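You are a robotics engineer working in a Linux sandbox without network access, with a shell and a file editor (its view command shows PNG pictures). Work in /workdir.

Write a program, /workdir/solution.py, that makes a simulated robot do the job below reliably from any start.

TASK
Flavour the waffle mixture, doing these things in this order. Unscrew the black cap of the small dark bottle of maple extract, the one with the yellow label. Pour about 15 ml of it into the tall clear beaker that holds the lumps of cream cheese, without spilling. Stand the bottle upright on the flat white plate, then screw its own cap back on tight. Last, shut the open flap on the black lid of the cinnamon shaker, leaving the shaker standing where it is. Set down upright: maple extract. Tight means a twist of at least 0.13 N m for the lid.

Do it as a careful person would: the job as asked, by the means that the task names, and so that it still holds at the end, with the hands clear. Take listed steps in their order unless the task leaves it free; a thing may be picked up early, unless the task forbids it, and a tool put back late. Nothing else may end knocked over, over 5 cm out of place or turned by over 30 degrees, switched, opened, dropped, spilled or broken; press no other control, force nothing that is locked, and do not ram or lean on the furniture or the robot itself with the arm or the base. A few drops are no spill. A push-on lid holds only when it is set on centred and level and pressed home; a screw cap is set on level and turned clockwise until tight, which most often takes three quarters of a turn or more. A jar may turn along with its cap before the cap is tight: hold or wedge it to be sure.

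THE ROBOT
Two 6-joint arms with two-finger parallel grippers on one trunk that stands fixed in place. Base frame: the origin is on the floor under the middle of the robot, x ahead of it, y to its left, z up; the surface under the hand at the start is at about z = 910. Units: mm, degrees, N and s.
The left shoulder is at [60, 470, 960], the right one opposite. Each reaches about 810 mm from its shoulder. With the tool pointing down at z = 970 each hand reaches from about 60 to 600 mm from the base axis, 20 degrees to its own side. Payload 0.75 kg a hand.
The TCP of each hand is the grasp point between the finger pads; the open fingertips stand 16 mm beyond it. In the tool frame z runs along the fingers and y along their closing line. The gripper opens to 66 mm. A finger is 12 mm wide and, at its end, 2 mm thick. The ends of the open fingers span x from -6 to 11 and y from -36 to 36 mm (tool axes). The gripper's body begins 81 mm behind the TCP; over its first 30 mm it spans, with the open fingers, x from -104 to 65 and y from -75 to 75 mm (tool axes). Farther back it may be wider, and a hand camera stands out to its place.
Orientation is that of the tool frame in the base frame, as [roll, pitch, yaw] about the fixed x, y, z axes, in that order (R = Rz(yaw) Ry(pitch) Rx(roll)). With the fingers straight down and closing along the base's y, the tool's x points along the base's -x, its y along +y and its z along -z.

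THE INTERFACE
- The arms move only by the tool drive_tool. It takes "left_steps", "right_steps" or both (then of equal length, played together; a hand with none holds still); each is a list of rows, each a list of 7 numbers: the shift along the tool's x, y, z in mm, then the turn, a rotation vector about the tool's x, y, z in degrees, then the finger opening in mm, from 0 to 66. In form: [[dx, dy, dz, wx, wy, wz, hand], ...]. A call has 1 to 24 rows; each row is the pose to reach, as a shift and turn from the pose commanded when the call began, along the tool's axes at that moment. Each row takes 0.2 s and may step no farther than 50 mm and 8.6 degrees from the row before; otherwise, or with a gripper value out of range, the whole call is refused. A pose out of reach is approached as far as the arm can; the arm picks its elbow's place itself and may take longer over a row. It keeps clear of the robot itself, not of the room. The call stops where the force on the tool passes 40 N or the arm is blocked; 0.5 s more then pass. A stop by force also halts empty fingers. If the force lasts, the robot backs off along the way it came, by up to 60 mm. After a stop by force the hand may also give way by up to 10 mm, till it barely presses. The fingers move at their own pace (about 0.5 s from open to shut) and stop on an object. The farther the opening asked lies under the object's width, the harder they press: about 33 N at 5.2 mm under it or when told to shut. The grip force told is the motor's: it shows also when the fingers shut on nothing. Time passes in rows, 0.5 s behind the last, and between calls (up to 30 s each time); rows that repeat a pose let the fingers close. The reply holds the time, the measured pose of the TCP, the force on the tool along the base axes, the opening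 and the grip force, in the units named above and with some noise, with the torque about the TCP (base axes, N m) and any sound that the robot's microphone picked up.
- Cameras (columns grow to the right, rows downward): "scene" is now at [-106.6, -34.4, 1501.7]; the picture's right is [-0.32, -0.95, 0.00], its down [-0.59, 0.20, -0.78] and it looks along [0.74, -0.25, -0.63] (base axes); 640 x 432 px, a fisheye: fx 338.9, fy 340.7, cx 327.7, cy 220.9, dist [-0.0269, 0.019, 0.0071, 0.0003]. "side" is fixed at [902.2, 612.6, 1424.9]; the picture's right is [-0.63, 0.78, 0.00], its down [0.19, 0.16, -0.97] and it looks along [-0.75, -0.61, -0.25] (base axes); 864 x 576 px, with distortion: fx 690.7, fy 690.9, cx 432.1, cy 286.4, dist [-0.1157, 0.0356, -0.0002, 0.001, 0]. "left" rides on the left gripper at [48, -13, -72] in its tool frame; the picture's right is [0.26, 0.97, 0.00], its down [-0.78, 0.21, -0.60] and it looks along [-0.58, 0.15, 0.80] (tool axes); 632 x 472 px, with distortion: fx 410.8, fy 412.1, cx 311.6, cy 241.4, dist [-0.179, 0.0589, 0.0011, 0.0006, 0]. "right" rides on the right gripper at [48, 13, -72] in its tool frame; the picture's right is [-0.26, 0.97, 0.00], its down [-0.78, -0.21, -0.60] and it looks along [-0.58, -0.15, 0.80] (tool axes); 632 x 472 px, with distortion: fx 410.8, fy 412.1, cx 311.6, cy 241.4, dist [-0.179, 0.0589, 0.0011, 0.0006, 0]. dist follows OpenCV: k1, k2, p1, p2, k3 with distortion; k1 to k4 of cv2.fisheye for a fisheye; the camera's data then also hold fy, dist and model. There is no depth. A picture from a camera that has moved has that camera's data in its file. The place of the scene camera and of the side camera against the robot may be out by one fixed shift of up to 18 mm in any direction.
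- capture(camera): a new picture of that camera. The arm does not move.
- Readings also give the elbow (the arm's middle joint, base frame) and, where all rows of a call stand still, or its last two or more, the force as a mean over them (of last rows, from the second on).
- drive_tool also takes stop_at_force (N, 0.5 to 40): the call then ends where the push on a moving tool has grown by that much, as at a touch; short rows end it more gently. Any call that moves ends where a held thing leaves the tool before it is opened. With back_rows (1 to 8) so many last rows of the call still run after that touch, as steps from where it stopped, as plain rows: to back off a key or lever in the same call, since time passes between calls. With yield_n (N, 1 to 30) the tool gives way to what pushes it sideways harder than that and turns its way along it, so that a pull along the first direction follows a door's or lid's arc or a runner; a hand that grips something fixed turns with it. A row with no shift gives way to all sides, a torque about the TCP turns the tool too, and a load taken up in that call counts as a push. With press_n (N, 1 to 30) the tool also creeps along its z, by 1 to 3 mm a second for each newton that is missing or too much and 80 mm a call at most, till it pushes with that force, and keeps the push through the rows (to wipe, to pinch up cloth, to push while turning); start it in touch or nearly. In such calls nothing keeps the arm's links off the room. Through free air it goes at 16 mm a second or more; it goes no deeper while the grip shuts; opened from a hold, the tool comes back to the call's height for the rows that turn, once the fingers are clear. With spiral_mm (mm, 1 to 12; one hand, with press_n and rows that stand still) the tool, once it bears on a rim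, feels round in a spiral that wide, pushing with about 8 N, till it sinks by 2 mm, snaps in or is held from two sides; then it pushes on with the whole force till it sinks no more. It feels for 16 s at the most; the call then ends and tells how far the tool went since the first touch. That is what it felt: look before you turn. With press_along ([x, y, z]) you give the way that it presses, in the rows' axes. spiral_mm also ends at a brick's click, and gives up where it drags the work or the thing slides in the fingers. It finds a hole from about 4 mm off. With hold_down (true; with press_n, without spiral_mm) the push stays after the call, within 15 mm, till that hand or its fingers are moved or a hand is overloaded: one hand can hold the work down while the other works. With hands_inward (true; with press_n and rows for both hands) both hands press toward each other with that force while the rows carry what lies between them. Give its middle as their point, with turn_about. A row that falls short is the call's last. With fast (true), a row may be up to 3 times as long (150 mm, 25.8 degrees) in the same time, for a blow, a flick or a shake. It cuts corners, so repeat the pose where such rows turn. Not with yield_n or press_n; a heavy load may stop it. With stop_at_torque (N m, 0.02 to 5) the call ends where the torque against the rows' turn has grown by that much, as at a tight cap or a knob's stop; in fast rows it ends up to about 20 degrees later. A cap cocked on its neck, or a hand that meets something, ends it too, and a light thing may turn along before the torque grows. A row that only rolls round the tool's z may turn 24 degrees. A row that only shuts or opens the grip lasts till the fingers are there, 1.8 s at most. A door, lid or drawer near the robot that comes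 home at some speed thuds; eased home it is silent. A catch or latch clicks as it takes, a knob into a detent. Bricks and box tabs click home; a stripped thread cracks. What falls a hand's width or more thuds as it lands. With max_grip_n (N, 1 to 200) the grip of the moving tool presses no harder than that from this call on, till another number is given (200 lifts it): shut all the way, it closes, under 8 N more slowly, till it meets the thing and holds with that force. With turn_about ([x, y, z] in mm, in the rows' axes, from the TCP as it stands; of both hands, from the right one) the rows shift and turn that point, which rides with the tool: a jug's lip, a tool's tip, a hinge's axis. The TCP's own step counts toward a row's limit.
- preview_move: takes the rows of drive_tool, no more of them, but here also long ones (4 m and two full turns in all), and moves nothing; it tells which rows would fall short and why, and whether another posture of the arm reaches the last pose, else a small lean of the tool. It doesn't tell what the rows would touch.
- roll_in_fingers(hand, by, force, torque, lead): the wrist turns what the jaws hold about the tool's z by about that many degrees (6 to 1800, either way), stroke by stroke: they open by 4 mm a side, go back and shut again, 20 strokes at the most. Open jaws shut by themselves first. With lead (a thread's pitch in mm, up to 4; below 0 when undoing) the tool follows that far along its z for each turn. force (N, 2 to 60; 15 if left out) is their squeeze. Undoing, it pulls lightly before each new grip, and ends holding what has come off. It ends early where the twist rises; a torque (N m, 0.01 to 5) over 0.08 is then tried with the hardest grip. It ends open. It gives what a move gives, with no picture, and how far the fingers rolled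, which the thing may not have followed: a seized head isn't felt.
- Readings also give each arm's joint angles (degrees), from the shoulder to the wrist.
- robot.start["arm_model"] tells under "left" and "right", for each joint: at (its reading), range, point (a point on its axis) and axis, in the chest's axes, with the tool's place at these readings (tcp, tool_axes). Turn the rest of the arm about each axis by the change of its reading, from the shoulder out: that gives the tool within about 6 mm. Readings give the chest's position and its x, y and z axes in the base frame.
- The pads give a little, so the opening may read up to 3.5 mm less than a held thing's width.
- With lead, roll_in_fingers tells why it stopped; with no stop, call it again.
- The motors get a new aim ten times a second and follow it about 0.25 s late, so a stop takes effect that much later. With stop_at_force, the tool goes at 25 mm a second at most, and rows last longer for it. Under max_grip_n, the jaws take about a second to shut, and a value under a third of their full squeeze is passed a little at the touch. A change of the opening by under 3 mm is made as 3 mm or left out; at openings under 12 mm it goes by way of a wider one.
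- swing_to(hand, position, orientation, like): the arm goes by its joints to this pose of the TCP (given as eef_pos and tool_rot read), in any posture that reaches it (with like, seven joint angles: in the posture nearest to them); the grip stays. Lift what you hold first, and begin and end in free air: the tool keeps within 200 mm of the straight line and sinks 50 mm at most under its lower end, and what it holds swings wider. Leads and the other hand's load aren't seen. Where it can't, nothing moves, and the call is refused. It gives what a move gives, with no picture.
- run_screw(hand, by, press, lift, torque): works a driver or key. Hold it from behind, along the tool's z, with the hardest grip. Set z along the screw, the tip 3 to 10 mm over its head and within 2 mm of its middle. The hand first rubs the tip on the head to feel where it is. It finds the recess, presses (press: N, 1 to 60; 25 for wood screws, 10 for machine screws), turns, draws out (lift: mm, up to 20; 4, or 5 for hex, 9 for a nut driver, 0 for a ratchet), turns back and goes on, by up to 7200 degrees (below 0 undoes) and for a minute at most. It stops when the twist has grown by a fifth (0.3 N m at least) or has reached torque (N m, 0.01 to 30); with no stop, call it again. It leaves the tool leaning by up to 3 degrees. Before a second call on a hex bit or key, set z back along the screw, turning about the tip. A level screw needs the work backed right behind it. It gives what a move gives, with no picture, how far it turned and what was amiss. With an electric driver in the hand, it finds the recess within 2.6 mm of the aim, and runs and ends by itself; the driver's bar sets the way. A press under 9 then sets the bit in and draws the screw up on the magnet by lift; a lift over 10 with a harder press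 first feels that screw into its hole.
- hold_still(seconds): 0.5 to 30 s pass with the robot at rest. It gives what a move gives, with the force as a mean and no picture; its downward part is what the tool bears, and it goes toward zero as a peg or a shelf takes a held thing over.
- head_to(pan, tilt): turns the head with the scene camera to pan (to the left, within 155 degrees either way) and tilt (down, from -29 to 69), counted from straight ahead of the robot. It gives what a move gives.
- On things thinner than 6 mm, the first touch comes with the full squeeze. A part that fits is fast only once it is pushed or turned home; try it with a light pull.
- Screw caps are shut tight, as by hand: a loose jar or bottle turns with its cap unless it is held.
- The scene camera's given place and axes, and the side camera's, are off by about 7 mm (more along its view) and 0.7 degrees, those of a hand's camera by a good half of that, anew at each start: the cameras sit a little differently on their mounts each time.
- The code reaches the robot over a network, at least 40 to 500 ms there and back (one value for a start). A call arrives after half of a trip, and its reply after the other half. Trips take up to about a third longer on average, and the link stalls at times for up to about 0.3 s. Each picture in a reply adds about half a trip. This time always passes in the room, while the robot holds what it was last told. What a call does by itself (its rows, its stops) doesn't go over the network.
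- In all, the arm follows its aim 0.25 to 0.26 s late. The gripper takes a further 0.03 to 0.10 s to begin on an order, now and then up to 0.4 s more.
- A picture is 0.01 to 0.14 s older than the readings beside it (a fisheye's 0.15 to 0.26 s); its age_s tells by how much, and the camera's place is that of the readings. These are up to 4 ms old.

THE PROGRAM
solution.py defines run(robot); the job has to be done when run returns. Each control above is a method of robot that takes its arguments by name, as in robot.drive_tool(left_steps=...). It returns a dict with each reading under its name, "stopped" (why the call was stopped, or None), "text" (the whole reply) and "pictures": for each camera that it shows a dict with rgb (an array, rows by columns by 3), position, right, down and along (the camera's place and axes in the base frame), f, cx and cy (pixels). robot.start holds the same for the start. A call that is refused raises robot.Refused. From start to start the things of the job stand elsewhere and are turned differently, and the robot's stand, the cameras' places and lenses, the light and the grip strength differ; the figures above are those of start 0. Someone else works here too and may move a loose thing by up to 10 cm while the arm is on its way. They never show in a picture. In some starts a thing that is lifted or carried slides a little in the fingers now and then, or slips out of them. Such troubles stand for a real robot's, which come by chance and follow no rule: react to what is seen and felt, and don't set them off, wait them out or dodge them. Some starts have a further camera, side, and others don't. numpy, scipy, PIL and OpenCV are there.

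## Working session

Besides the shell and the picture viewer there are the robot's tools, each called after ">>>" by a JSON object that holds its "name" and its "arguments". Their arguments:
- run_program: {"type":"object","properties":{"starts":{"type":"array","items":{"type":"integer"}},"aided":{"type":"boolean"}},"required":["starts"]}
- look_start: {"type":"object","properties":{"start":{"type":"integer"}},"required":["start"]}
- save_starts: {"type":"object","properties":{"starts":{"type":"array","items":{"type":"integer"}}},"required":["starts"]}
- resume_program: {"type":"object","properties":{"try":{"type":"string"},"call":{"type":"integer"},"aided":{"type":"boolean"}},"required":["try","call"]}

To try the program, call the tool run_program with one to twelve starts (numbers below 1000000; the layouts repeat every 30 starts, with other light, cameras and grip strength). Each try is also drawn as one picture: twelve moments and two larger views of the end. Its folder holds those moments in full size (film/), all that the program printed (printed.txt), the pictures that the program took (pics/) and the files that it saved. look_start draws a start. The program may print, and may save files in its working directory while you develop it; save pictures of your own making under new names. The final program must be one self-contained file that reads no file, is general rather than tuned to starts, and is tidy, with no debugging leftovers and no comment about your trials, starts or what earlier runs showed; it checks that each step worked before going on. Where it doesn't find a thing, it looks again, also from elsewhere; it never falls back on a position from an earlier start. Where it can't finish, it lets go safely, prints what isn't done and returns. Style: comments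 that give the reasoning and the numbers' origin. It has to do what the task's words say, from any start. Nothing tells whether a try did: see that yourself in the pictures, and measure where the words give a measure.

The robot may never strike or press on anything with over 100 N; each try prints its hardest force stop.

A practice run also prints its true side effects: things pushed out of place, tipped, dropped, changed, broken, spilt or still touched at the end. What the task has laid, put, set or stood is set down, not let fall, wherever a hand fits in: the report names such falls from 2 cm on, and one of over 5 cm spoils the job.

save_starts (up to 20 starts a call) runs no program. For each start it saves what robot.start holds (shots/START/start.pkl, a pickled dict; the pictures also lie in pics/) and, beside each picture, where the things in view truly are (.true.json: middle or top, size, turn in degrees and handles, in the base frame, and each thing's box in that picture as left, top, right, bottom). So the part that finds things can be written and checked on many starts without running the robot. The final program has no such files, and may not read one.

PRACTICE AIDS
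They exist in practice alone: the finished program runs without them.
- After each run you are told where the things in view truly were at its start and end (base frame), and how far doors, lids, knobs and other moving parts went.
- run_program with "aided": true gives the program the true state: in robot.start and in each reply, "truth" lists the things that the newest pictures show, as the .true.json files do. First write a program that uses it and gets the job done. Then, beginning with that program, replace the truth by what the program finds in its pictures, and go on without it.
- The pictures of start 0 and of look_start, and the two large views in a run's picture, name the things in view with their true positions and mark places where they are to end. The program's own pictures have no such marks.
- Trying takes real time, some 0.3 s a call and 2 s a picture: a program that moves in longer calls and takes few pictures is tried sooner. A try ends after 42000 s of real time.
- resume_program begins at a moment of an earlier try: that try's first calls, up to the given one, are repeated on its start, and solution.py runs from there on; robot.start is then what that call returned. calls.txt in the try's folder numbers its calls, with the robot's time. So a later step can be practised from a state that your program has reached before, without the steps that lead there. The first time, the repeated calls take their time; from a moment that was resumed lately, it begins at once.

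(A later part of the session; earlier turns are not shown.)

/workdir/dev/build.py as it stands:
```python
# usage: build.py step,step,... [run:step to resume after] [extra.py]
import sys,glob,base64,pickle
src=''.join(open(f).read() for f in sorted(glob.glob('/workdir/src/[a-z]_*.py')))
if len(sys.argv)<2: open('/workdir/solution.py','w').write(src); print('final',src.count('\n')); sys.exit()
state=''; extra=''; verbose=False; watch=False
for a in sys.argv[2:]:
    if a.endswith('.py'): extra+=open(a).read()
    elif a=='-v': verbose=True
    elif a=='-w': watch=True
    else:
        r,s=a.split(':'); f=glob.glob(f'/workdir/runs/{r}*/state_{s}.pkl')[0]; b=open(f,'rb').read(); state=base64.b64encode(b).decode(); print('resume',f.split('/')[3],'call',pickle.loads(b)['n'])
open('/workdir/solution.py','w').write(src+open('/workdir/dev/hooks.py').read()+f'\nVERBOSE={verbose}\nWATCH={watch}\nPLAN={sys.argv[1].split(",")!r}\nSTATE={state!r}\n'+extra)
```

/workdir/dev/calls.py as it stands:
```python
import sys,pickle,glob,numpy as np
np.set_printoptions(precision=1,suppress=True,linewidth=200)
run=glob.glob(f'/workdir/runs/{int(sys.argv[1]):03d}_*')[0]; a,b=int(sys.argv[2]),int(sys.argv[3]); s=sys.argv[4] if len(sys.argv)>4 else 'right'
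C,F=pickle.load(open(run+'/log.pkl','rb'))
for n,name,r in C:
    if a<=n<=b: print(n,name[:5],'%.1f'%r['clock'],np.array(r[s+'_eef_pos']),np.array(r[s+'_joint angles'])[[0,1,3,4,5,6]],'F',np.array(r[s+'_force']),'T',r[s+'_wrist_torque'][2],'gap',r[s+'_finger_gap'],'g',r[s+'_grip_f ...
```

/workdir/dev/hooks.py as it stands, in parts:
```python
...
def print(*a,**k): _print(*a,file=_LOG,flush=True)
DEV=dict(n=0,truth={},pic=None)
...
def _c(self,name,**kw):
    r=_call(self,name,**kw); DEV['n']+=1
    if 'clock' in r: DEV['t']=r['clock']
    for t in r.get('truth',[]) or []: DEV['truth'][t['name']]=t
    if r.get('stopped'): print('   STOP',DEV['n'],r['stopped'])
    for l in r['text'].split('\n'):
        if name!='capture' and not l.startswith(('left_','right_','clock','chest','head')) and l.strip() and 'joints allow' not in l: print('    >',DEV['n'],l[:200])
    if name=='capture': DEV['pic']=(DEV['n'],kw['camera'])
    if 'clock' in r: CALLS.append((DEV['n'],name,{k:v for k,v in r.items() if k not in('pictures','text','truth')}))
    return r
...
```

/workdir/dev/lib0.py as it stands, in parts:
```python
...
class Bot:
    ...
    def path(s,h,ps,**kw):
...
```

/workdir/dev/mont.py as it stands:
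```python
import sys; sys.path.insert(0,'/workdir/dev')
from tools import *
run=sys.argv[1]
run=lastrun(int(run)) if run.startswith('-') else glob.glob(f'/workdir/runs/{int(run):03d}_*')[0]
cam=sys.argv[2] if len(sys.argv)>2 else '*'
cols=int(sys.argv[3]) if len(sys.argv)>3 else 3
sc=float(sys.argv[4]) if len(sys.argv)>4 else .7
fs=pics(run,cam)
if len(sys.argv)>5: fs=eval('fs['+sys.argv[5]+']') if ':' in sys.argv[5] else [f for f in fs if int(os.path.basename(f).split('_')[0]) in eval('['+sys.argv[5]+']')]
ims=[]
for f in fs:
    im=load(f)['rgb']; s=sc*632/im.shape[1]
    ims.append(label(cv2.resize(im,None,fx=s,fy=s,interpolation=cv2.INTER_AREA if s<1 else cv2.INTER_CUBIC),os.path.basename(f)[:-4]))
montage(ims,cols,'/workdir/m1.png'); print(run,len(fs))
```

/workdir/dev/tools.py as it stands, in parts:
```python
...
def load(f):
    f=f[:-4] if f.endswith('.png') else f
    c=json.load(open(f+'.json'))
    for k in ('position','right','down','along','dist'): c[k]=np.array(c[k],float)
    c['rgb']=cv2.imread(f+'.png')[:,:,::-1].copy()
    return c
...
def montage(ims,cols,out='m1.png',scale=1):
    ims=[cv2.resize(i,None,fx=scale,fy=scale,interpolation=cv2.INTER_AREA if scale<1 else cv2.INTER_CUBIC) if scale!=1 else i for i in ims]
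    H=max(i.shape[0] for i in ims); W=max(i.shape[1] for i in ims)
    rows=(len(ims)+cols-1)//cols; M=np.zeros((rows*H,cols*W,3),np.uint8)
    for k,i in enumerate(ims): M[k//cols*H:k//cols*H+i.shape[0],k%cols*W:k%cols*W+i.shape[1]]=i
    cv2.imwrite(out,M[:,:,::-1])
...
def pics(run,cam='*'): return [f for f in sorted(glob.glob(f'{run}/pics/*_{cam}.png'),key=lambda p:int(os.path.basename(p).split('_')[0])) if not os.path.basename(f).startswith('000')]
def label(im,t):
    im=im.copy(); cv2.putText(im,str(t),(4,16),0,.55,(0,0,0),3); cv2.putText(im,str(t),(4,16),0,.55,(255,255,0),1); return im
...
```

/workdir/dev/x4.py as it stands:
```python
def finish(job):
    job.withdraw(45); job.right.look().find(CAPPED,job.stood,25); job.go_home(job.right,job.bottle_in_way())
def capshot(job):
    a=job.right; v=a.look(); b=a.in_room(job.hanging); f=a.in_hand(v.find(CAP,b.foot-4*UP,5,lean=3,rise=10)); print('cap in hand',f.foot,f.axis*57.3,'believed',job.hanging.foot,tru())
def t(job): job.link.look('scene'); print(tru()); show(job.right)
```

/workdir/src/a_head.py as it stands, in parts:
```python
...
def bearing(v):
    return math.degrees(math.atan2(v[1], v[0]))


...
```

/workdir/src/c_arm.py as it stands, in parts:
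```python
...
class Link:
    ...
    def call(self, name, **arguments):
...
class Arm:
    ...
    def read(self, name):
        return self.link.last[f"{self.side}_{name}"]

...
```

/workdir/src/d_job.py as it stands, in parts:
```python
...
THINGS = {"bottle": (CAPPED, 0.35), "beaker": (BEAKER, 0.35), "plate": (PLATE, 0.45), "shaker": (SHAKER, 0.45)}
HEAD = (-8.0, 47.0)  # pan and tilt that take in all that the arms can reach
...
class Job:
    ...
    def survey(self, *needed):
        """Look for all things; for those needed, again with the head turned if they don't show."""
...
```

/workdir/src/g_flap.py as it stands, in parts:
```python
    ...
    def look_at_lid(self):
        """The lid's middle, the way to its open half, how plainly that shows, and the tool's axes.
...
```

```bash
cd /workdir; grep -ih "heard\|click" runs/*/log.txt runs/*/printed.txt | cut -c1-200 | sort | uniq -c | sort -rn | head -20; grep -il "click" runs/*/log.txt runs/*/printed.txt; python3 - <<'E'
import pickle
C,F=pickle.load(open('/workdir/runs/029_start0/log.pkl','rb'))
print({k for _,_,r in C for k in r})
E
python3 dev/calls.py 29 313 339 left; python3 dev/mont.py 29 left 3 0.9
```

```text
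      2     > heard: click
      1 the flap does not click shut")
      1 FAIL shut_flap [('shut_flap', 1401)] <run_path>.Trouble: the flap does not click shut
      1 <run_path>.Trouble: the flap does not click shut
runs/029_start0/log.txt
runs/019_start5/printed.txt
runs/029_start0/printed.txt
{'stopped in row 1 (left hand)', 'stops so far', 'right_elbow', 'left_force', 'left_joint angles', 'chest position', "left joints allow a turn about the tool's z of", 'left_wrist_torque', 'stopped in row 6 (right hand)', 'right_finger_gap', 'left_tool_rot', 'chest axes', 'left_mean force', 'right_mean force', 'right_force', 'left_elbow', 'right_tool_rot', 'left_eef_pos', 'head pan, tilt', 'right_wrist_torque', "right joints allow a turn about the tool's z of", 'right_joint angles', 'clock', 'stopped', 'left_finger_gap', 'right_grip_force', 'right_eef_pos', 'left_grip_force'}
313 drive 436.9 [ 361.9  199.3 1135.3] [ 42.   11.2  60.8  -0.2 107.1   0.1] F [-7.2  7.4 -7.1] T -0.1 gap 0.0 g 23.1
314 drive 438.8 [ 407.7  182.6 1107.3] [ 40.   21.1  51.8  -1.1 106.9  -1.5] F [-17.3  13.5 -11.7] T 0.01 gap 0.0 g 23.0
315 drive 440.1 [ 409.6  180.  1068.5] [40.2 20.  61.  -1.2 99.2 -1.6] F [ 17.7 -14.8   8.7] T 0.03 gap 0.0 g 22.9
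316 drive 441.1 [ 407.   181.5 1070.2] [40.3 19.7 61.2 -1.2 99.7 -1.7] F [ 14.6 -12.3   3.2] T 0.0 gap 0.0 g 23.0
317 drive 442.0 [ 405.8  183.1 1074.7] [40.1 18.9 61.6 -1.  99.5 -1.7] F [ 17.1 -15.2   9. ] T 0.06 gap 0.0 g 23.2
318 drive 443.7 [ 362.8  179.2 1078.8] [44.4 11.9 71.  -1.1 96.5  2. ] F [ 14.6 -13.9   8.8] T -0.06 gap 0.0 g 22.8
320 drive 445.0 [ 362.5  178.8 1076. ] [44.5 11.8 71.7 -1.1 95.9  2.1] F [ 15.9 -13.2   8.3] T -0.05 gap 0.0 g 23.0
321 drive 445.9 [ 362.9  178.1 1073.1] [44.5 11.8 72.3 -1.1 95.2  2.1] F [ 13.9 -13.1   7.7] T -0.03 gap 0.0 g 23.6
322 drive 446.8 [ 362.7  178.  1070.1] [44.5 11.7 72.9 -1.1 94.7  2.2] F [ 15.4 -13.6   8.7] T -0.02 gap 0.0 g 22.4
323 drive 447.8 [ 362.2  177.7 1066.2] [44.6 11.7 73.7 -1.2 94.   2.2] F [ 14.7 -13.2   7.8] T -0.03 gap 0.0 g 22.3
324 drive 448.7 [ 361.7  178.2 1063. ] [44.6 11.5 74.5 -1.2 93.4  2.2] F [ 14.7 -13.4   7.3] T -0.04 gap 0.0 g 22.9
325 drive 449.6 [ 360.9  178.7 1061.5] [44.6 11.2 75.3 -1.2 92.8  2.3] F [ 14.8 -13.8   8.1] T -0.02 gap 0.0 g 22.7
326 drive 450.6 [ 361.1  178.5 1061.2] [44.6 10.9 75.8 -1.2 92.1  2.3] F [ 13.6 -11.8   9.6] T -0.03 gap 0.0 g 22.7
327 drive 451.5 [ 360.   179.1 1060.9] [44.7 10.3 76.6 -1.2 91.4  2.3] F [ 12.  -11.4  12.3] T -0.05 gap 0.0 g 22.7
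328 drive 452.4 [ 359.1  179.7 1061. ] [44.7 10.3 76.6 -1.2 91.6  2.3] F [-2.2  4.6 -5.9] T -0.02 gap 0.0 g 23.1
330 drive 453.7 [ 358.6  179.8 1060.9] [44.7 10.3 76.7 -1.1 91.7  2.3] F [ 2.9 -3.6  9.5] T 0.01 gap 0.0 g 22.9
332 drive 454.9 [ 358.2  180.1 1060. ] [44.7 10.3 76.8 -1.  91.7  2.3] F [ 3.6 -4.9 17.5] T 0.01 gap 0.0 g 23.2
334 drive 456.2 [ 357.   179.7 1057.7] [44.8 10.4 77.  -1.  91.8  2.4] F [ 1.  -1.7 20.5] T 0.02 gap 0.0 g 22.8
336 drive 457.8 [ 355.   180.5 1058.5] [44.9 10.  77.5 -1.  91.7  2.4] F [-4.7  4.2 -3.3] T -0.01 gap 0.0 g 0.4
338 drive 460.1 [ 361.   179.4 1120. ] [ 44.4  12.3  62.3  -0.9 103.4   2.8] F [-12.9  12.1 -11.6] T -0.04 gap 0.0 g 0.0
339 drive 462.6 [ 361.5  180.1 1120.2] [ 44.3  12.4  62.2  -1.  103.5   2.8] F [ 3.9 -5.   7. ] T 0.09 gap 66.0 g 0.0
/workdir/runs/029_start0 7
```

View /workdir/m1.png

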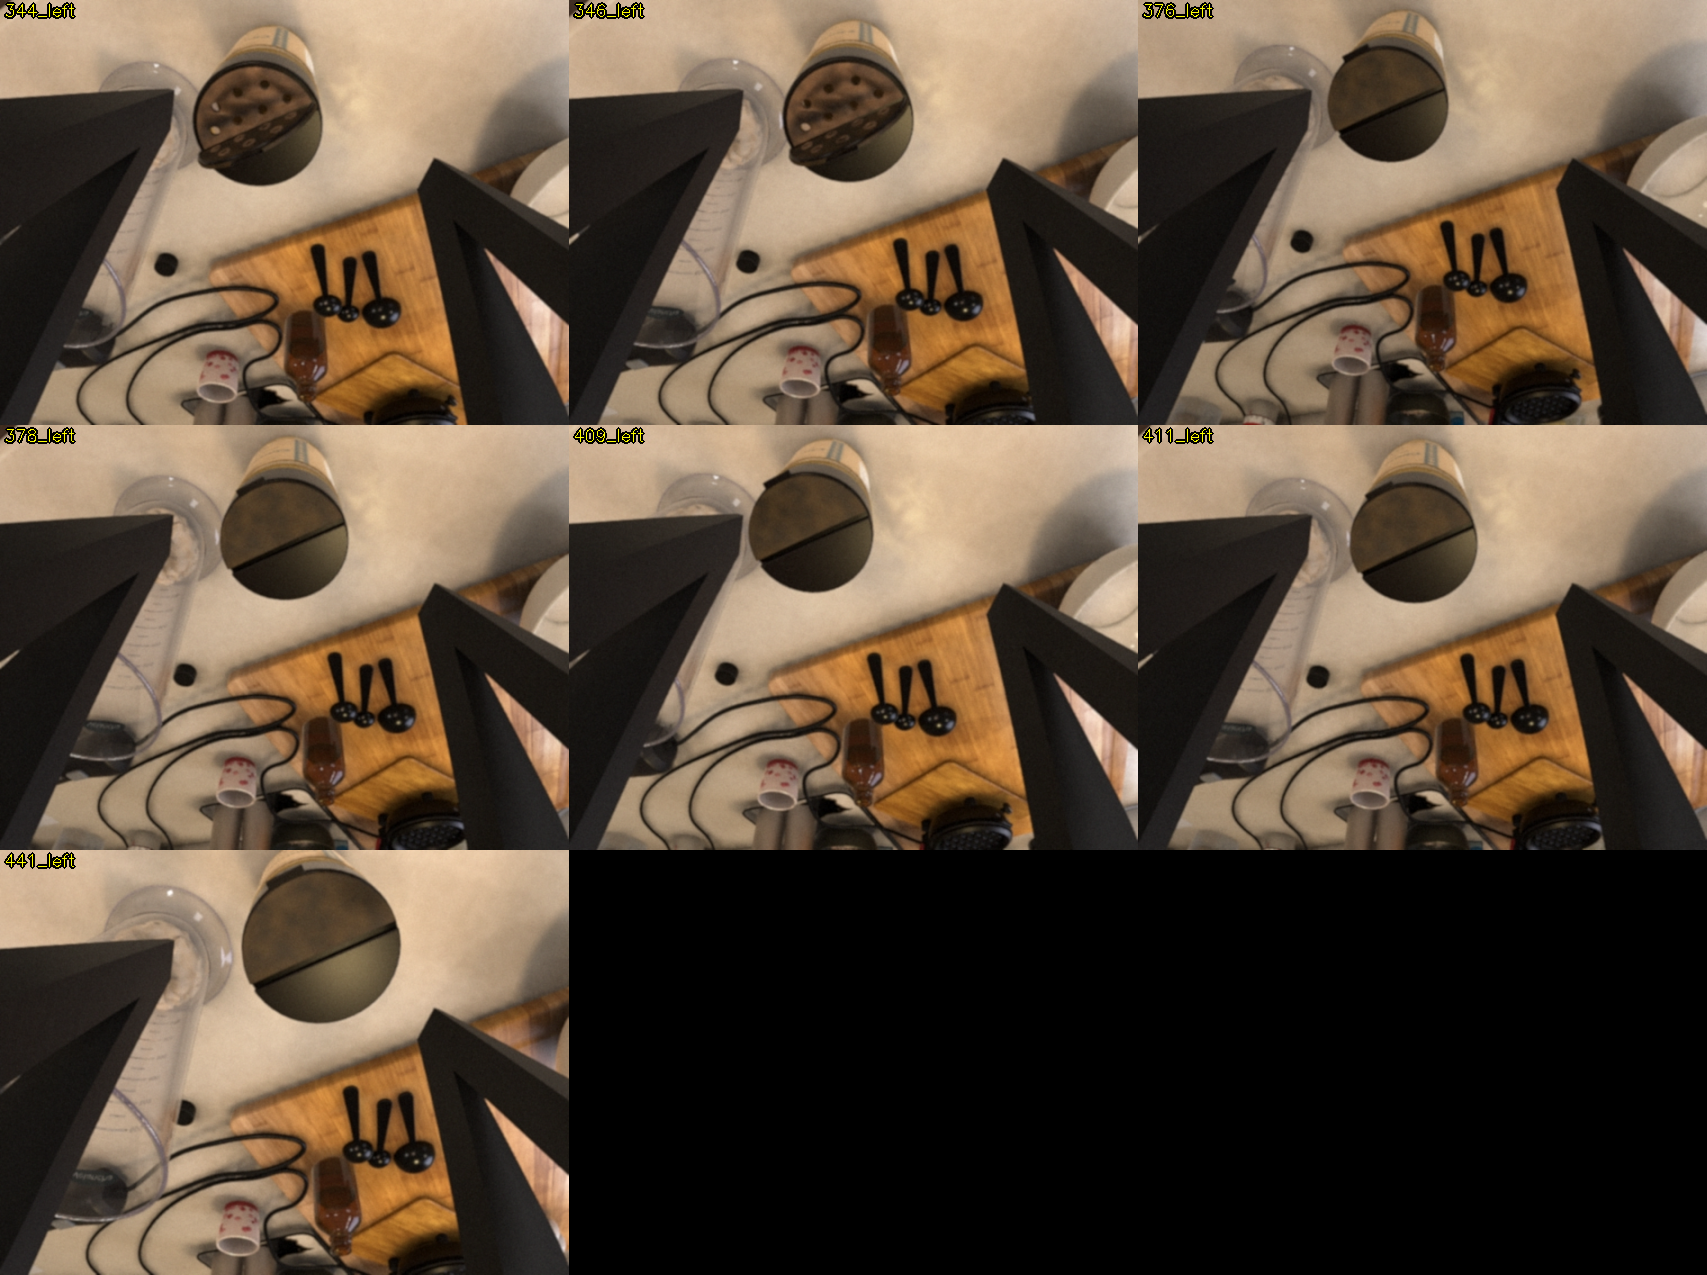

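```bash
cd /workdir; python3 - <<'E'
s=open('dev/hooks.py').read()
s=s.replace("if name!='capture' and not l.startswith(('left_','right_','clock','chest','head'))","if (name!='capture' or 'heard' in l) and not l.startswith(('left_','right_','clock','chest','head ','stops so far','stopped in'))")
open('dev/hooks.py','w').write(s)
E
cat >> dev/x4.py <<'E'
def prep(job):
    job.link.call("head_to", pan=HEAD[0], tilt=HEAD[1]); job.link.call("hold_still", seconds=0.5); job.survey(*THINGS)
_ll=Job.look_at_lid
def _ll2(self):
    r=_ll(self); print('   lid',r[0],'forward %.0f'%bearing(r[1]),'plain %.4f'%r[2],'pitch %.0f'%math.degrees(math.asin(-r[3][2,2])),[(k,t['centre']) for k,t in DEV['truth'].items() if 'flap' in k or 'shaker cap' in k]); return r
Job.look_at_lid=_ll2
def relook(job): job.look_at_lid()
E
python3 dev/build.py prep,shut_flap,relook dev/x4.py
```

```text
(no output)
```

>>> {"name": "run_program", "arguments": {"starts": [0,1,3,4,6], "aided": true}}

```text
start 0: the program ran to its end; ended at 52 s after 30 calls; force stops 0; side effects: none; picture: runs/030_start0/film.png
truly, at the start (base frame, mm): maple extract bottle middle [473.0, -79.0, 955.0], turned -17.0 degrees; mixing beaker middle [375.0, 64.0, 1005.0], turned -117.0 degrees; side plate middle [350.0, -232.0, 920.0], turned 100.0 degrees; cinnamon shaker flap middle [379.0, 180.0, 1055.0], turned to 88.0 degrees (shut 0.0, open 110.0); tongs middle [514.0, -431.0, 925.0], turned -90.0 degrees; cinnamon shaker cap middle [380.0, 180.0, 1029.0], turned -90.0 degrees; cereal bowl middle [564.0, 377.0, 962.0], turned -90.0 degrees; cinnamon shaker middle [380.0, 180.0, 972.0], turned -90.0 degrees; stick blender middle [575.0, -341.0, 940.0], turned -90.0 degrees; blender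 button middle [575.0, -232.0, 969.0], slid to -0.0 (shut 0.0, open 3.0); cream cheese slice middle [363.0, 70.0, 971.0]
truly, at the end (base frame, mm): maple extract bottle middle [473.0, -79.0, 955.0], turned -17.0 degrees; mixing beaker middle [375.0, 64.0, 1005.0], turned -117.0 degrees; side plate middle [350.0, -232.0, 920.0], turned 100.0 degrees; cinnamon shaker flap middle [366.0, 180.0, 1041.0], turned to -0.0 degrees (shut 0.0, open 110.0); cinnamon shaker cap middle [380.0, 180.0, 1029.0], turned -90.0 degrees; cinnamon shaker middle [380.0, 180.0, 972.0], turned -90.0 degrees; cream cheese slice middle [363.0, 70.0, 971.0]; cream cheese lump middle [377.0, 67.0, 939.0]; tongs middle [514.0, -431.0, 925.0], turned -90.0 degrees; cereal bowl middle [564.0, 377.0, 962.0], turned -90.0 degrees; teaspoon measure middle [595.0, 137.0, 935.0], turned 166.0 degrees; lid middle [473.0, -79.0, 995.0], turned -17.0 degrees; half teaspoon measure middle [620.0, 157.0, 933.0], turned 160.0 degrees; sweetener bottle cap middle [518.0, -15.0, 917.0], turned -90.0 degrees; amber sweetener bottle middle [649.0, 94.0, 976.0], turned -90.0 degrees; tablespoon measure middle [631.0, 185.0, 938.0], turned 173.0 degrees
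truly, parts that move: cinnamon shaker flap turns from 0 (shut) to 110 (open) degrees: 88 at the start, -0 to 88 on the way, -0 at the end; blender button slides from 0 (shut) to 3 (open) mm: -0 at the start, -0 to -0 on the way, -0 at the end; cutlery drawer slides from 0 (shut) to 360 (open) mm: 0 at the start, 0 to 0 on the way, 0 at the end

start 1: the program ran to its end; ended at 63 s after 47 calls; force stops 1, the hardest at 40 N; side effects: none; picture: runs/030_start1/film.png
truly, at the start (base frame, mm): maple extract bottle middle [551.0, -137.0, 955.0], turned 64.0 degrees; mixing beaker middle [419.0, -100.0, 1005.0], turned 9.0 degrees; side plate middle [445.0, -391.0, 920.0], turned 161.0 degrees; cinnamon shaker flap middle [479.0, 80.0, 1055.0], turned to 88.0 degrees (shut 0.0, open 110.0); tongs middle [614.0, -531.0, 925.0], turned -90.0 degrees; cream cheese slice middle [421.0, -115.0, 971.0]; blender button middle [675.0, -332.0, 969.0], slid to -0.0 (shut 0.0, open 3.0); stick blender middle [675.0, -441.0, 940.0], turned -90.0 degrees; cream cheese lump middle [415.0, -101.0, 939.0]; lid middle [551.0, -137.0, 995.0], turned 64.0 degrees
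truly, at the end (base frame, mm): maple extract bottle middle [551.0, -137.0, 955.0], turned 64.0 degrees; mixing beaker middle [419.0, -100.0, 1005.0], turned 9.0 degrees; side plate middle [445.0, -391.0, 920.0], turned 161.0 degrees; cinnamon shaker flap middle [484.0, 82.0, 1055.0], turned to 107.0 degrees (shut 0.0, open 110.0); cinnamon shaker cap middle [480.0, 82.0, 1029.0], turned -94.0 degrees; cinnamon shaker middle [480.0, 82.0, 972.0], turned -94.0 degrees; cream cheese slice middle [421.0, -115.0, 971.0]; lid middle [551.0, -137.0, 995.0], turned 64.0 degrees; cream cheese lump middle [415.0, -101.0, 939.0]; teaspoon measure middle [695.0, 37.0, 935.0], turned 166.0 degrees; cereal bowl middle [664.0, 277.0, 962.0], turned -90.0 degrees; half teaspoon measure middle [720.0, 57.0, 933.0], turned 160.0 degrees; sweetener bottle cap middle [618.0, -115.0, 917.0], turned -90.0 degrees; tablespoon measure middle [731.0, 85.0, 938.0], turned 173.0 degrees; amber sweetener bottle middle [749.0, -6.0, 976.0], turned -90.0 degrees; cutlery drawer middle [546.0, 65.0, 758.0], slid to 0.0 (shut 0.0, open 360.0)
truly, parts that move: cinnamon shaker flap turns from 0 (shut) to 110 (open) degrees: 88 at the start, 88 to 110 on the way, 107 at the end; blender button slides from 0 (shut) to 3 (open) mm: -0 at the start, -0 to -0 on the way, -0 at the end; cutlery drawer slides from 0 (shut) to 360 (open) mm: 0 at the start, 0 to 0 on the way, 0 at the end
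as stopped on its way")
<run_path>.Trouble: the left arm was stopped on its way

start 3: the program ran to its end; ended at 58 s after 36 calls; force stops 0; side effects: none; picture: runs/030_start3/film.png
truly, at the start (base frame, mm): maple extract bottle middle [457.0, 2.0, 955.0], turned 72.0 degrees; mixing beaker middle [496.0, 120.0, 1005.0], turned 5.0 degrees; side plate middle [385.0, -221.0, 920.0], turned 52.0 degrees; cinnamon shaker flap middle [429.0, 230.0, 1055.0], turned to 88.0 degrees (shut 0.0, open 110.0); cinnamon shaker cap middle [430.0, 230.0, 1029.0], turned -90.0 degrees; cinnamon shaker middle [430.0, 230.0, 972.0], turned -90.0 degrees; tongs middle [564.0, -381.0, 925.0], turned -90.0 degrees; cereal bowl middle [614.0, 427.0, 962.0], turned -90.0 degrees
truly, at the end (base frame, mm): maple extract bottle middle [457.0, 2.0, 955.0], turned 72.0 degrees; mixing beaker middle [496.0, 120.0, 1005.0], turned 5.0 degrees; side plate middle [385.0, -221.0, 920.0], turned 52.0 degrees; cinnamon shaker flap middle [417.0, 229.0, 1041.0], turned to -0.0 degrees (shut 0.0, open 110.0); cinnamon shaker cap middle [431.0, 229.0, 1029.0], turned -90.0 degrees; cinnamon shaker middle [431.0, 229.0, 972.0], turned -90.0 degrees; cream cheese slice middle [497.0, 106.0, 971.0]; cream cheese lump middle [492.0, 120.0, 939.0]; lid middle [457.0, 2.0, 995.0], turned 72.0 degrees; teaspoon measure middle [645.0, 187.0, 935.0], turned 166.0 degrees; cereal bowl middle [614.0, 427.0, 962.0], turned -90.0 degrees; half teaspoon measure middle [670.0, 207.0, 933.0], turned 160.0 degrees; sweetener bottle cap middle [568.0, 35.0, 917.0], turned -90.0 degrees; amber sweetener bottle middle [699.0, 144.0, 976.0], turned -90.0 degrees; tablespoon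 measure middle [681.0, 235.0, 938.0], turned 173.0 degrees; tongs middle [564.0, -381.0, 925.0], turned -90.0 degrees
truly, parts that move: cinnamon shaker flap turns from 0 (shut) to 110 (open) degrees: 88 at the start, -0 to 88 on the way, -0 at the end; cutlery drawer slides from 0 (shut) to 360 (open) mm: 0 at the start, 0 to 0 on the way, 0 at the end

start 4: the program ran to its end; ended at 48 s after 31 calls; force stops 0; side effects: none; picture: runs/030_start4/film.png
truly, at the start (base frame, mm): maple extract bottle middle [296.0, -269.0, 955.0], turned 83.0 degrees; mixing beaker middle [340.0, -63.0, 1005.0], turned -180.0 degrees; side plate middle [345.0, -424.0, 920.0], turned -66.0 degrees; cinnamon shaker flap middle [379.0, 130.0, 1055.0], turned to 88.0 degrees (shut 0.0, open 110.0); lid middle [296.0, -269.0, 995.0], turned 83.0 degrees; tongs middle [514.0, -481.0, 925.0], turned -90.0 degrees; cereal bowl middle [564.0, 327.0, 962.0], turned -90.0 degrees; cinnamon shaker cap middle [380.0, 130.0, 1029.0], turned -90.0 degrees; stick blender middle [575.0, -391.0, 940.0], turned -90.0 degrees; blender button middle [575.0, -282.0, 969.0], slid to -0.0 (shut 0.0, open 3.0); cinnamon shaker middle [380.0, 130.0, 972.0], turned -90.0 degrees; left gadget drawer middle [447.0, -343.0, 758.0], slid to 0.0 (shut 0.0, open 360.0)
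truly, at the end (base frame, mm): maple extract bottle middle [296.0, -269.0, 955.0], turned 83.0 degrees; mixing beaker middle [340.0, -63.0, 1005.0], turned -180.0 degrees; side plate middle [345.0, -424.0, 920.0], turned -66.0 degrees; cinnamon shaker flap middle [367.0, 130.0, 1041.0], turned to -0.0 degrees (shut 0.0, open 110.0); cinnamon shaker cap middle [381.0, 130.0, 1029.0], turned -90.0 degrees; cinnamon shaker middle [381.0, 130.0, 972.0], turned -90.0 degrees; lid middle [296.0, -269.0, 995.0], turned 83.0 degrees; cream cheese slice middle [340.0, -49.0, 971.0]; cream cheese lump middle [344.0, -63.0, 939.0]; tongs middle [514.0, -481.0, 925.0], turned -90.0 degrees; cereal bowl middle [564.0, 327.0, 962.0], turned -90.0 degrees; teaspoon measure middle [595.0, 87.0, 935.0], turned 166.0 degrees; half teaspoon measure middle [620.0, 107.0, 933.0], turned 160.0 degrees; sweetener bottle cap middle [518.0, -65.0, 917.0], turned -90.0 degrees; tablespoon measure middle [631.0, 135.0, 938.0], turned 173.0 degrees; amber sweetener bottle middle [649.0, 44.0, 976.0], turned -90.0 degrees
truly, parts that move: cinnamon shaker flap turns from 0 (shut) to 110 (open) degrees: 88 at the start, -0 to 88 on the way, -0 at the end; blender button slides from 0 (shut) to 3 (open) mm: -0 at the start, -0 to -0 on the way, -0 at the end; left gadget drawer slides from 0 (shut) to 360 (open) mm: 0 at the start, 0 to 0 on the way, 0 at the end; cutlery drawer slides from 0 (shut) to 360 (open) mm: 0 at the start, 0 to 0 on the way, 0 at the end

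start 6: the program ran to its end; ended at 62 s after 32 calls; force stops 0; side effects: none; picture: runs/030_start6/film.png
truly, at the start (base frame, mm): maple extract bottle middle [355.0, -183.0, 955.0], turned -11.0 degrees; mixing beaker middle [326.0, 47.0, 1005.0], turned -166.0 degrees; side plate middle [390.0, -313.0, 920.0], turned 90.0 degrees; cinnamon shaker flap middle [379.0, 180.0, 1055.0], turned to 88.0 degrees (shut 0.0, open 110.0); tongs middle [514.0, -431.0, 925.0], turned -90.0 degrees; cinnamon shaker cap middle [380.0, 180.0, 1029.0], turned -90.0 degrees; lid middle [355.0, -183.0, 995.0], turned -11.0 degrees; cereal bowl middle [564.0, 377.0, 962.0], turned -90.0 degrees; cinnamon shaker middle [380.0, 180.0, 972.0], turned -90.0 degrees; stick blender middle [575.0, -341.0, 940.0], turned -90.0 degrees; blender button middle [575.0, -232.0, 969.0], slid to -0.0 (shut 0.0, open 3.0)
truly, at the end (base frame, mm): maple extract bottle middle [355.0, -183.0, 955.0], turned -11.0 degrees; mixing beaker middle [326.0, 47.0, 1005.0], turned -166.0 degrees; side plate middle [390.0, -313.0, 920.0], turned 90.0 degrees; cinnamon shaker flap middle [366.0, 180.0, 1041.0], turned to -0.0 degrees (shut 0.0, open 110.0); cinnamon shaker cap middle [380.0, 180.0, 1029.0], turned -90.0 degrees; cinnamon shaker middle [380.0, 180.0, 972.0], turned -90.0 degrees; cream cheese slice middle [323.0, 61.0, 971.0]; cream cheese lump middle [330.0, 48.0, 939.0]; tongs middle [514.0, -431.0, 925.0], turned -90.0 degrees; teaspoon measure middle [595.0, 137.0, 935.0], turned 166.0 degrees; cereal bowl middle [564.0, 377.0, 962.0], turned -90.0 degrees; lid middle [355.0, -183.0, 995.0], turned -11.0 degrees; half teaspoon measure middle [620.0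, 157.0, 933.0], turned 160.0 degrees; sweetener bottle cap middle [518.0, -15.0, 917.0], turned -90.0 degrees; amber sweetener bottle middle [649.0, 94.0, 976.0], turned -90.0 degrees; tablespoon measure middle [631.0, 185.0, 938.0], turned 173.0 degrees
truly, parts that move: cinnamon shaker flap turns from 0 (shut) to 110 (open) degrees: 88 at the start, -0 to 88 on the way, -0 at the end; blender button slides from 0 (shut) to 3 (open) mm: -0 at the start, -0 to -0 on the way, -0 at the end; cutlery drawer slides from 0 (shut) to 360 (open) mm: 0 at the start, 0 to 0 on the way, 0 at the end
```

```bash
cd /workdir; for s in 0 1 3 4 6; do echo S$s; cat runs/030_start$s/log.txt | cut -c1-190; done; python3 dev/mont.py -4 left 3 0.9
```

```text
S0
== prep call 3 t 2.7 real 8 maple  [473.0, -79.0, 955.0] y-17.0 t0
   find (6, 'left') SHAKER 0.50 [388.8 184.  907.2] d [-4.5 18.5 -2.8] lean [-2.6 -0.1]
   find (8, 'left') SHAKER 0.49 [365.6 182.5 906.8] d [-3.6 -0.5  1.4] lean [ 1.5 -0.4]
   lid [ 377.1  179.6 1038.5] forward -172 plain 0.0159 pitch 90 [('cinnamon shaker flap', [379.0, 180.0, 1055.0]), ('cinnamon shaker cap', [380.0, 180.0, 1029.0])]
   fingers 0 9 left [ 355.8  196.3 1137.6] q [ 43.3  10.2  61.8  -1.1 106.4  -0.1] lead [-0.1 -0.1  0.1  0.3 -0.1  0.1] gap 0.0 F [-9.2, 8.4, -8.9] T 0.09
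   lower 20 True [ 358.9  173.3 1076.1] by [ -2.7  -0.3 -14.6] 
   bear 21 10 F [5.6, -6.4, 9.1] T 0.01 [ 355.8  173.7 1061. ] q6 2 lean [ 0.3 -0.5] 
    > 22 heard: click
   bear 22 18 F [4.1, -5.0, 16.0] T 0.03 [ 354.4  174.2 1058.1] q6 2 lean [-0.2 -0.2] 
   fingers 66 24 left [ 359.4  173.6 1113.5] q [ 44.9  14.3  60.8  -0.4 105.1   1.9] lead [-0.4 -0.  -0.4  0.5  0.1 -0.2] gap 65.6 F [6.4, -5.4, 7.0] T 0.02
== shut_flap call 25 t 41.4 real 57 maple  [473.0, -79.0, 955.0] y-17.0 t0 | lid [473.0, -79.0, 995.0] y-17.0 t0 | rel 0
   find (28, 'left') SHAKER 0.56 [381.6 179.5 907.1] d [-10.3  14.9  -2.9] lean [-1.8  0.7]
   find (30, 'left') SHAKER 0.50 [364.8 185.2 907.1] d [-3.5  0.7  1.8] lean [ 1.5 -0.7]
   lid [ 375.9  179.7 1038.9] forward -162 plain 0.0108 pitch 90 [('cinnamon shaker flap', [366.0, 180.0, 1041.0]), ('cinnamon shaker cap', [380.0, 180.0, 1029.0])]
== relook call 30 t 51.1 real 24 maple  [473.0, -79.0, 955.0] y-17.0 t0 | lid [473.0, -79.0, 995.0] y-17.0 t0 | rel 0
S1
== prep call 3 t 2.9 real 10 maple  [551.0, -137.0, 955.0] y64.0 t0 | lid [551.0, -137.0, 995.0] y64.0 t0 | rel 0
   find (6, 'left') SHAKER 0.56 [483.8  73.4 899.6] d [ 22.    1.2 -10.4] lean [-1.4  5.2]
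   find (8, 'left') SHAKER 0.47 [467.  109.5 887.6] d [-7.9 -0.9  0.5] lean [ 2.7 -1.6]
   lid [ 484.4   98.9 1027.8] forward 69 plain 0.0007 pitch 60 [('cinnamon shaker flap', [479.0, 80.0, 1055.0]), ('cinnamon shaker cap', [480.0, 80.0, 1029.0])]
   fingers 0 9 left [ 430.6  149.8 1098.7] q [40.9  3.9 84.2 -0.2 58.5 -0.3] lead [-0.2 -1.9  0.6  0.3 -0.5 -0.1] gap 0.0 F [13.2, -12.8, 7.2] T 0.01
   lower 23 True [ 489.   120.7 1067.4] by [ -2.6   4.  -16.4] 
   bear 24 10 F [7.4, -4.5, 7.4] T 0.01 [ 485.4  125.1 1050.9] q6 -3 lean [ 21.8 -19.3] 
   bear 25 18 F [10.7, -7.9, 20.2] T -0.01 [ 484.4  125.8 1050.6] q6 -3 lean [ 21.8 -19.1] 
   bear 26 26 F [10.3, -8.8, 27.0] T -0.03 [ 483.2  125.8 1050.1] q6 -3 lean [ 21.5 -19.2] 
   bear 27 32 F [12.6, -10.0, 34.0] T -0.05 [ 483.1  125.8 1050. ] q6 -3 lean [ 21.6 -19.3] 
   bear 28 32 F [-5.8, 5.6, 19.7] T 0.05 [ 482.4  125.7 1049.8] q6 -3 lean [ 21.5 -19.3] 
   fingers 66 30 left [ 488.5  121.6 1103.9] q [38.8 19.8 59.6  1.  70.7 -2.5] lead [-0.1  0.  -0.4  0.4 -0.3  0.2] gap 65.9 F [-16.1, 13.9, -11.5] T 0.0
   find (33, 'left') SHAKER 0.52 [488.  102.  897.1] d [ 25.1  28.7 -12.9] lean [-0.8  0.4]
   find (35, 'left') SHAKER 0.53 [486.   93.1 894.5] d [  3.5 -11.6   0.1] lean [-2.   3.9]
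   lid [ 473.2  119.7 1013.6] forward 167 plain 0.0028 pitch 60 [('cinnamon shaker flap', [485.0, 81.0, 1055.0]), ('cinnamon shaker cap', [481.0, 82.0, 1029.0])]
   fingers 0 36 left [ 422.7  164.8 1092.4] q [40.7  5.3 81.1 -1.6 67.6 -0.1] lead [-0.1 -2.2  0.6  0.3 -0.4 -0.2] gap 0.0 F [10.8, -10.3, 4.5] T 0.02
   STOP 44 stopped in row 2 (left hand): the force on the tool passed its limit at 40 N (the readings are from after the stop); the commanded pose is now the measured one
FAIL shut_flap [('shut_flap', 1391), ('go', 642), ('move', 624)] <run_path>.Trouble: the left arm was stopped on its way
    44 left [ 486.   121.3 1072.8] q [39.  16.9 70.8  1.1 60.1 -2. ] lead [0. 0. 0. 0. 0. 0.] gap 0.0 F [-16.9, 13.2, -6.8] T 0.02
    44 right [ 300.3 -469.2 1158.5] q [ -0.  -19.4  90.9   0.3 108.8   0.2] lead [ 0.1  0.  -0.1 -0.2  0.  -0.1] gap 65.9 F [-0.7, 0.9, -0.1] T 0.01
S3
== prep call 3 t 2.8 real 10 maple  [457.0, 2.0, 955.0] y72.0 t0
   find (6, 'left') SHAKER 0.52 [432.6 224.5 909.3] d [24.9 -4.1 -0.7] lean [-1.   1.5]
   find (8, 'left') SHAKER 0.48 [424.1 235.2 908.3] d [-1. -1.  0.] lean [0.  0.2]
   lid [ 424.1  237.  1039.2] forward -174 plain 0.0165 pitch 90 [('cinnamon shaker flap', [429.0, 230.0, 1055.0]), ('cinnamon shaker cap', [430.0, 230.0, 1029.0])]
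   fingers 0 9 left [ 404.2  247.7 1139.1] q [ 33.2  13.8  56.4  -0.6 110.4   0.2] lead [-0.7 -0.5  0.9  0.7 -0.9 -0.2] gap 0.0 F [-6.3, 4.1, -3.0] T 0.04
   lower 26 True [ 403.8  232.4 1077. ] by [ -1.3   1.9 -15. ] 
   bear 27 10 F [7.6, -5.5, 11.2] T 0.03 [ 401.4  234.6 1060.9] q6 2 lean [ 0.7 -0.6] 
    > 28 heard: click
   bear 28 18 F [7.0, -5.2, 17.5] T -0.03 [ 400.2  235.7 1058.4] q6 2 lean [ 0.3 -0.2] 
   fingers 66 30 left [ 403.8  234.5 1117.7] q [ 34.5  13.4  61.3  -0.1 105.4   2.2] lead [-0.3  0.1 -0.2  0.4 -0.1 -0.3] gap 65.9 F [-4.1, 1.8, -3.9] T -0.01
== shut_flap call 31 t 48.8 real 73 maple  [457.0, 2.0, 955.0] y72.0 t0 | lid [457.0, 2.0, 995.0] y72.0 t0 | rel 0
   find (34, 'left') SHAKER 0.52 [426.6 237.1 908.7] d [18.5  9.9 -1.3] lean [-0.1 -0.2]
   find (36, 'left') SHAKER 0.49 [425.1 233.9 908.3] d [-1.  -1.6 -0.4] lean [-0.   0.3]
   lid [ 425.   236.  1039.2] forward -167 plain 0.0109 pitch 90 [('cinnamon shaker flap', [417.0, 229.0, 1041.0]), ('cinnamon shaker cap', [431.0, 229.0, 1029.0])]
== relook call 36 t 57.9 real 20 maple  [457.0, 2.0, 955.0] y72.0 t0 | lid [457.0, 2.0, 995.0] y72.0 t0 | rel 0
S4
== prep call 3 t 2.7 real 10 maple  [296.0, -269.0, 955.0] y83.0 t0 | lid [296.0, -269.0, 995.0] y83.0 t0 | rel 0
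   find (6, 'left') SHAKER 0.43 [383.6 115.8 909.2] d [-17.7 -20.2  -0.8] lean [-1.6  5.1]
   find (8, 'left') SHAKER 0.43 [373.6 154.8 905.2] d [1.5 1.1 1.6] lean [-0.6 -0.2]
   lid [ 368.8  153.1 1036. ] forward -172 plain 0.0161 pitch 90 [('cinnamon shaker flap', [379.0, 130.0, 1055.0]), ('cinnamon shaker cap', [380.0, 130.0, 1029.0])]
   fingers 0 9 left [ 352.6  171.1 1135.3] q [ 45.7  15.3  55.   -0.2 109.9  -0. ] lead [-0.3 -0.  -0.4  0.8  0.1 -0.1] gap 0.0 F [-7.7, 8.8, -6.4] T -0.01
   lower 21 True [ 349.8  146.7 1073.5] by [ -2.    0.8 -12. ] 
   bear 22 10 F [9.5, -10.6, 14.8] T -0.04 [ 346.7  147.8 1060.6] q6 3 lean [ 0.1 -0.7] 
    > 23 heard: click
   bear 23 18 F [-1.4, -0.5, 5.6] T 0.05 [ 345.7  148.9 1058.1] q6 3 lean [-0.2 -0.4] 
   fingers 66 25 left [ 350.7  146.6 1109.4] q [ 48.   17.4  56.9   0.1 105.9   2.8] lead [-0.2 -0.  -0.6  0.3  0.1 -0.1] gap 65.9 F [3.0, -5.5, 5.6] T -0.01
== shut_flap call 26 t 38.4 real 62 maple  [296.0, -269.0, 955.0] y83.0 t0 | lid [296.0, -269.0, 995.0] y83.0 t0 | rel 0
   find (29, 'left') SHAKER 0.27 [369.3 156.2 904. ] d [-32.2  21.   -6. ] lean [-0.3 -1.8]
   find (31, 'left') SHAKER 0.50 [371.5 134.5 902.7] d [ 5.  -7.9 -2.5] lean [-1.4  3.7]
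   lid [ 361.   162.4 1029.3] forward -139 plain 0.0048 pitch 80 [('cinnamon shaker flap', [367.0, 130.0, 1041.0]), ('cinnamon shaker cap', [381.0, 130.0, 1029.0])]
== relook call 31 t 47.8 real 23 maple  [296.0, -269.0, 955.0] y83.0 t0 | lid [296.0, -269.0, 995.0] y83.0 t0 | rel 0
S6
== prep call 3 t 3.4 real 9 maple  [355.0, -183.0, 955.0] y-11.0 t0 | lid [355.0, -183.0, 995.0] y-11.0 t0 | rel 0
   find (6, 'left') SHAKER 0.50 [376.2 180.7 908.4] d [10.7 14.5 -1.6] lean [0.8 1. ]
   find (8, 'left') SHAKER 0.50 [381.9 182.7 908. ] d [-0.1 -5.8 -0.9] lean [-0.3  1.1]
   lid [ 379.6  191.4 1038.6] forward -177 plain 0.0179 pitch 90 [('cinnamon shaker flap', [379.0, 180.0, 1055.0]), ('cinnamon shaker cap', [380.0, 180.0, 1029.0])]
   fingers 0 9 left [ 363.8  208.6 1140.1] q [ 41.1  12.2  58.5  -0.9 110.4  -0.2] lead [-0.2 -1.9  0.7  0.7 -0.5  0.1] gap 0.0 F [13.4, -12.0, 10.7] T 0.06
   lower 22 True [ 361.9  186.7 1077.1] by [ -4.3   2.1 -15.7] 
   bear 23 10 F [0.3, -1.5, 6.2] T 0.01 [ 356.8  189.7 1061.3] q6 2 lean [ 0.6 -0.4] 
    > 24 heard: click
   bear 24 18 F [0.1, 0.9, 14.7] T 0.01 [ 356.8  189.5 1057.6] q6 2 lean [ 0.2 -0. ] 
   fingers 66 26 left [ 358.3  187.5 1114. ] q [ 43.4  12.1  63.9   0.  104.4   2.1] lead [-0.4  0.1 -0.7  0.6  0.3 -0.3] gap 65.5 F [4.9, -5.2, 5.7] T -0.01
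== shut_flap call 27 t 51.1 real 69 maple  [355.0, -183.0, 955.0] y-11.0 t0 | lid [355.0, -183.0, 995.0] y-11.0 t0 | rel 0
   find (30, 'left') SHAKER 0.50 [379.9 195.7 908.7] d [13.6 28.8 -1.3] lean [ 0.2 -1.1]
   find (32, 'left') SHAKER 0.53 [381.5 183.4 908.7] d [ 0.2 -3.6  0. ] lean [-0.  1.]
   lid [ 381.3  191.3 1039.4] forward -168 plain 0.0105 pitch 90 [('cinnamon shaker flap', [366.0, 180.0, 1041.0]), ('cinnamon shaker cap', [380.0, 180.0, 1029.0])]
== relook call 32 t 61.5 real 19 maple  [355.0, -183.0, 955.0] y-11.0 t0 | lid [355.0, -183.0, 995.0] y-11.0 t0 | rel 0
/workdir/runs/030_start6 4
```

View /workdir/m1.png

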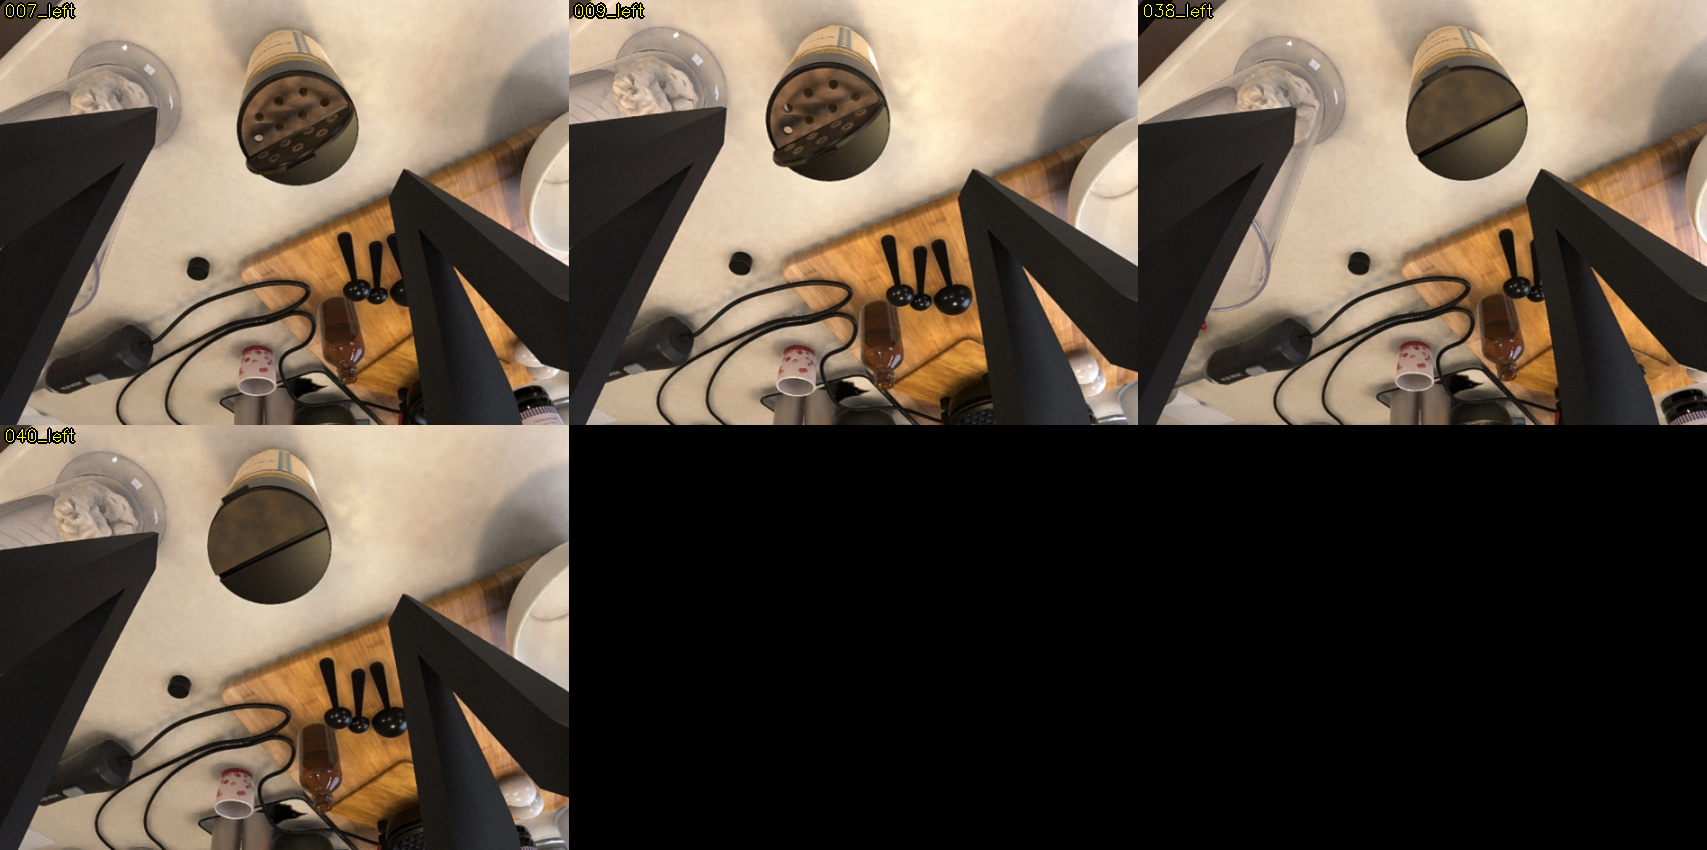

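```bash
cd /workdir; cat > dev/mont.py <<'E'
import sys; sys.path.insert(0,'/workdir/dev')
from tools import *
cam=sys.argv[2] if len(sys.argv)>2 else '*'
cols=int(sys.argv[3]) if len(sys.argv)>3 else 3
sc=float(sys.argv[4]) if len(sys.argv)>4 else .7
ims=[]
for spec in sys.argv[1].split(','):
    a=spec.split('s'); run=glob.glob(f'/workdir/runs/{int(a[0]):03d}_start'+(a[1] if len(a)>1 else '*'))[0]
    fs=pics(run,cam)
    if len(sys.argv)>5: fs=eval('fs['+sys.argv[5]+']') if ':' in sys.argv[5] else [f for f in fs if int(os.path.basename(f).split('_')[0]) in eval('['+sys.argv[5]+']')]
    for f in fs:
        im=load(f)['rgb']; s=sc*632/im.shape[1]
        ims.append(label(cv2.resize(im,None,fx=s,fy=s,interpolation=cv2.INTER_AREA if s<1 else cv2.INTER_CUBIC),spec+' '+os.path.basename(f)[:-4]))
    print(run,len(fs))
montage(ims,cols,'/workdir/m1.png')
E
sed -i "s#run=glob.glob(f'/workdir/runs/{int(sys.argv\[1\]):03d}_\*')\[0\]#A=sys.argv[1].split('s'); run=glob.glob(f'/workdir/runs/{int(A[0]):03d}_start'+(A[1] if len(A)>1 else '*'))[0]#" dev/calls.py
python3 dev/mont.py 30s1,30s4 left 3 0.9
```

```text
/workdir/runs/030_start1 5
/workdir/runs/030_start4 4
```

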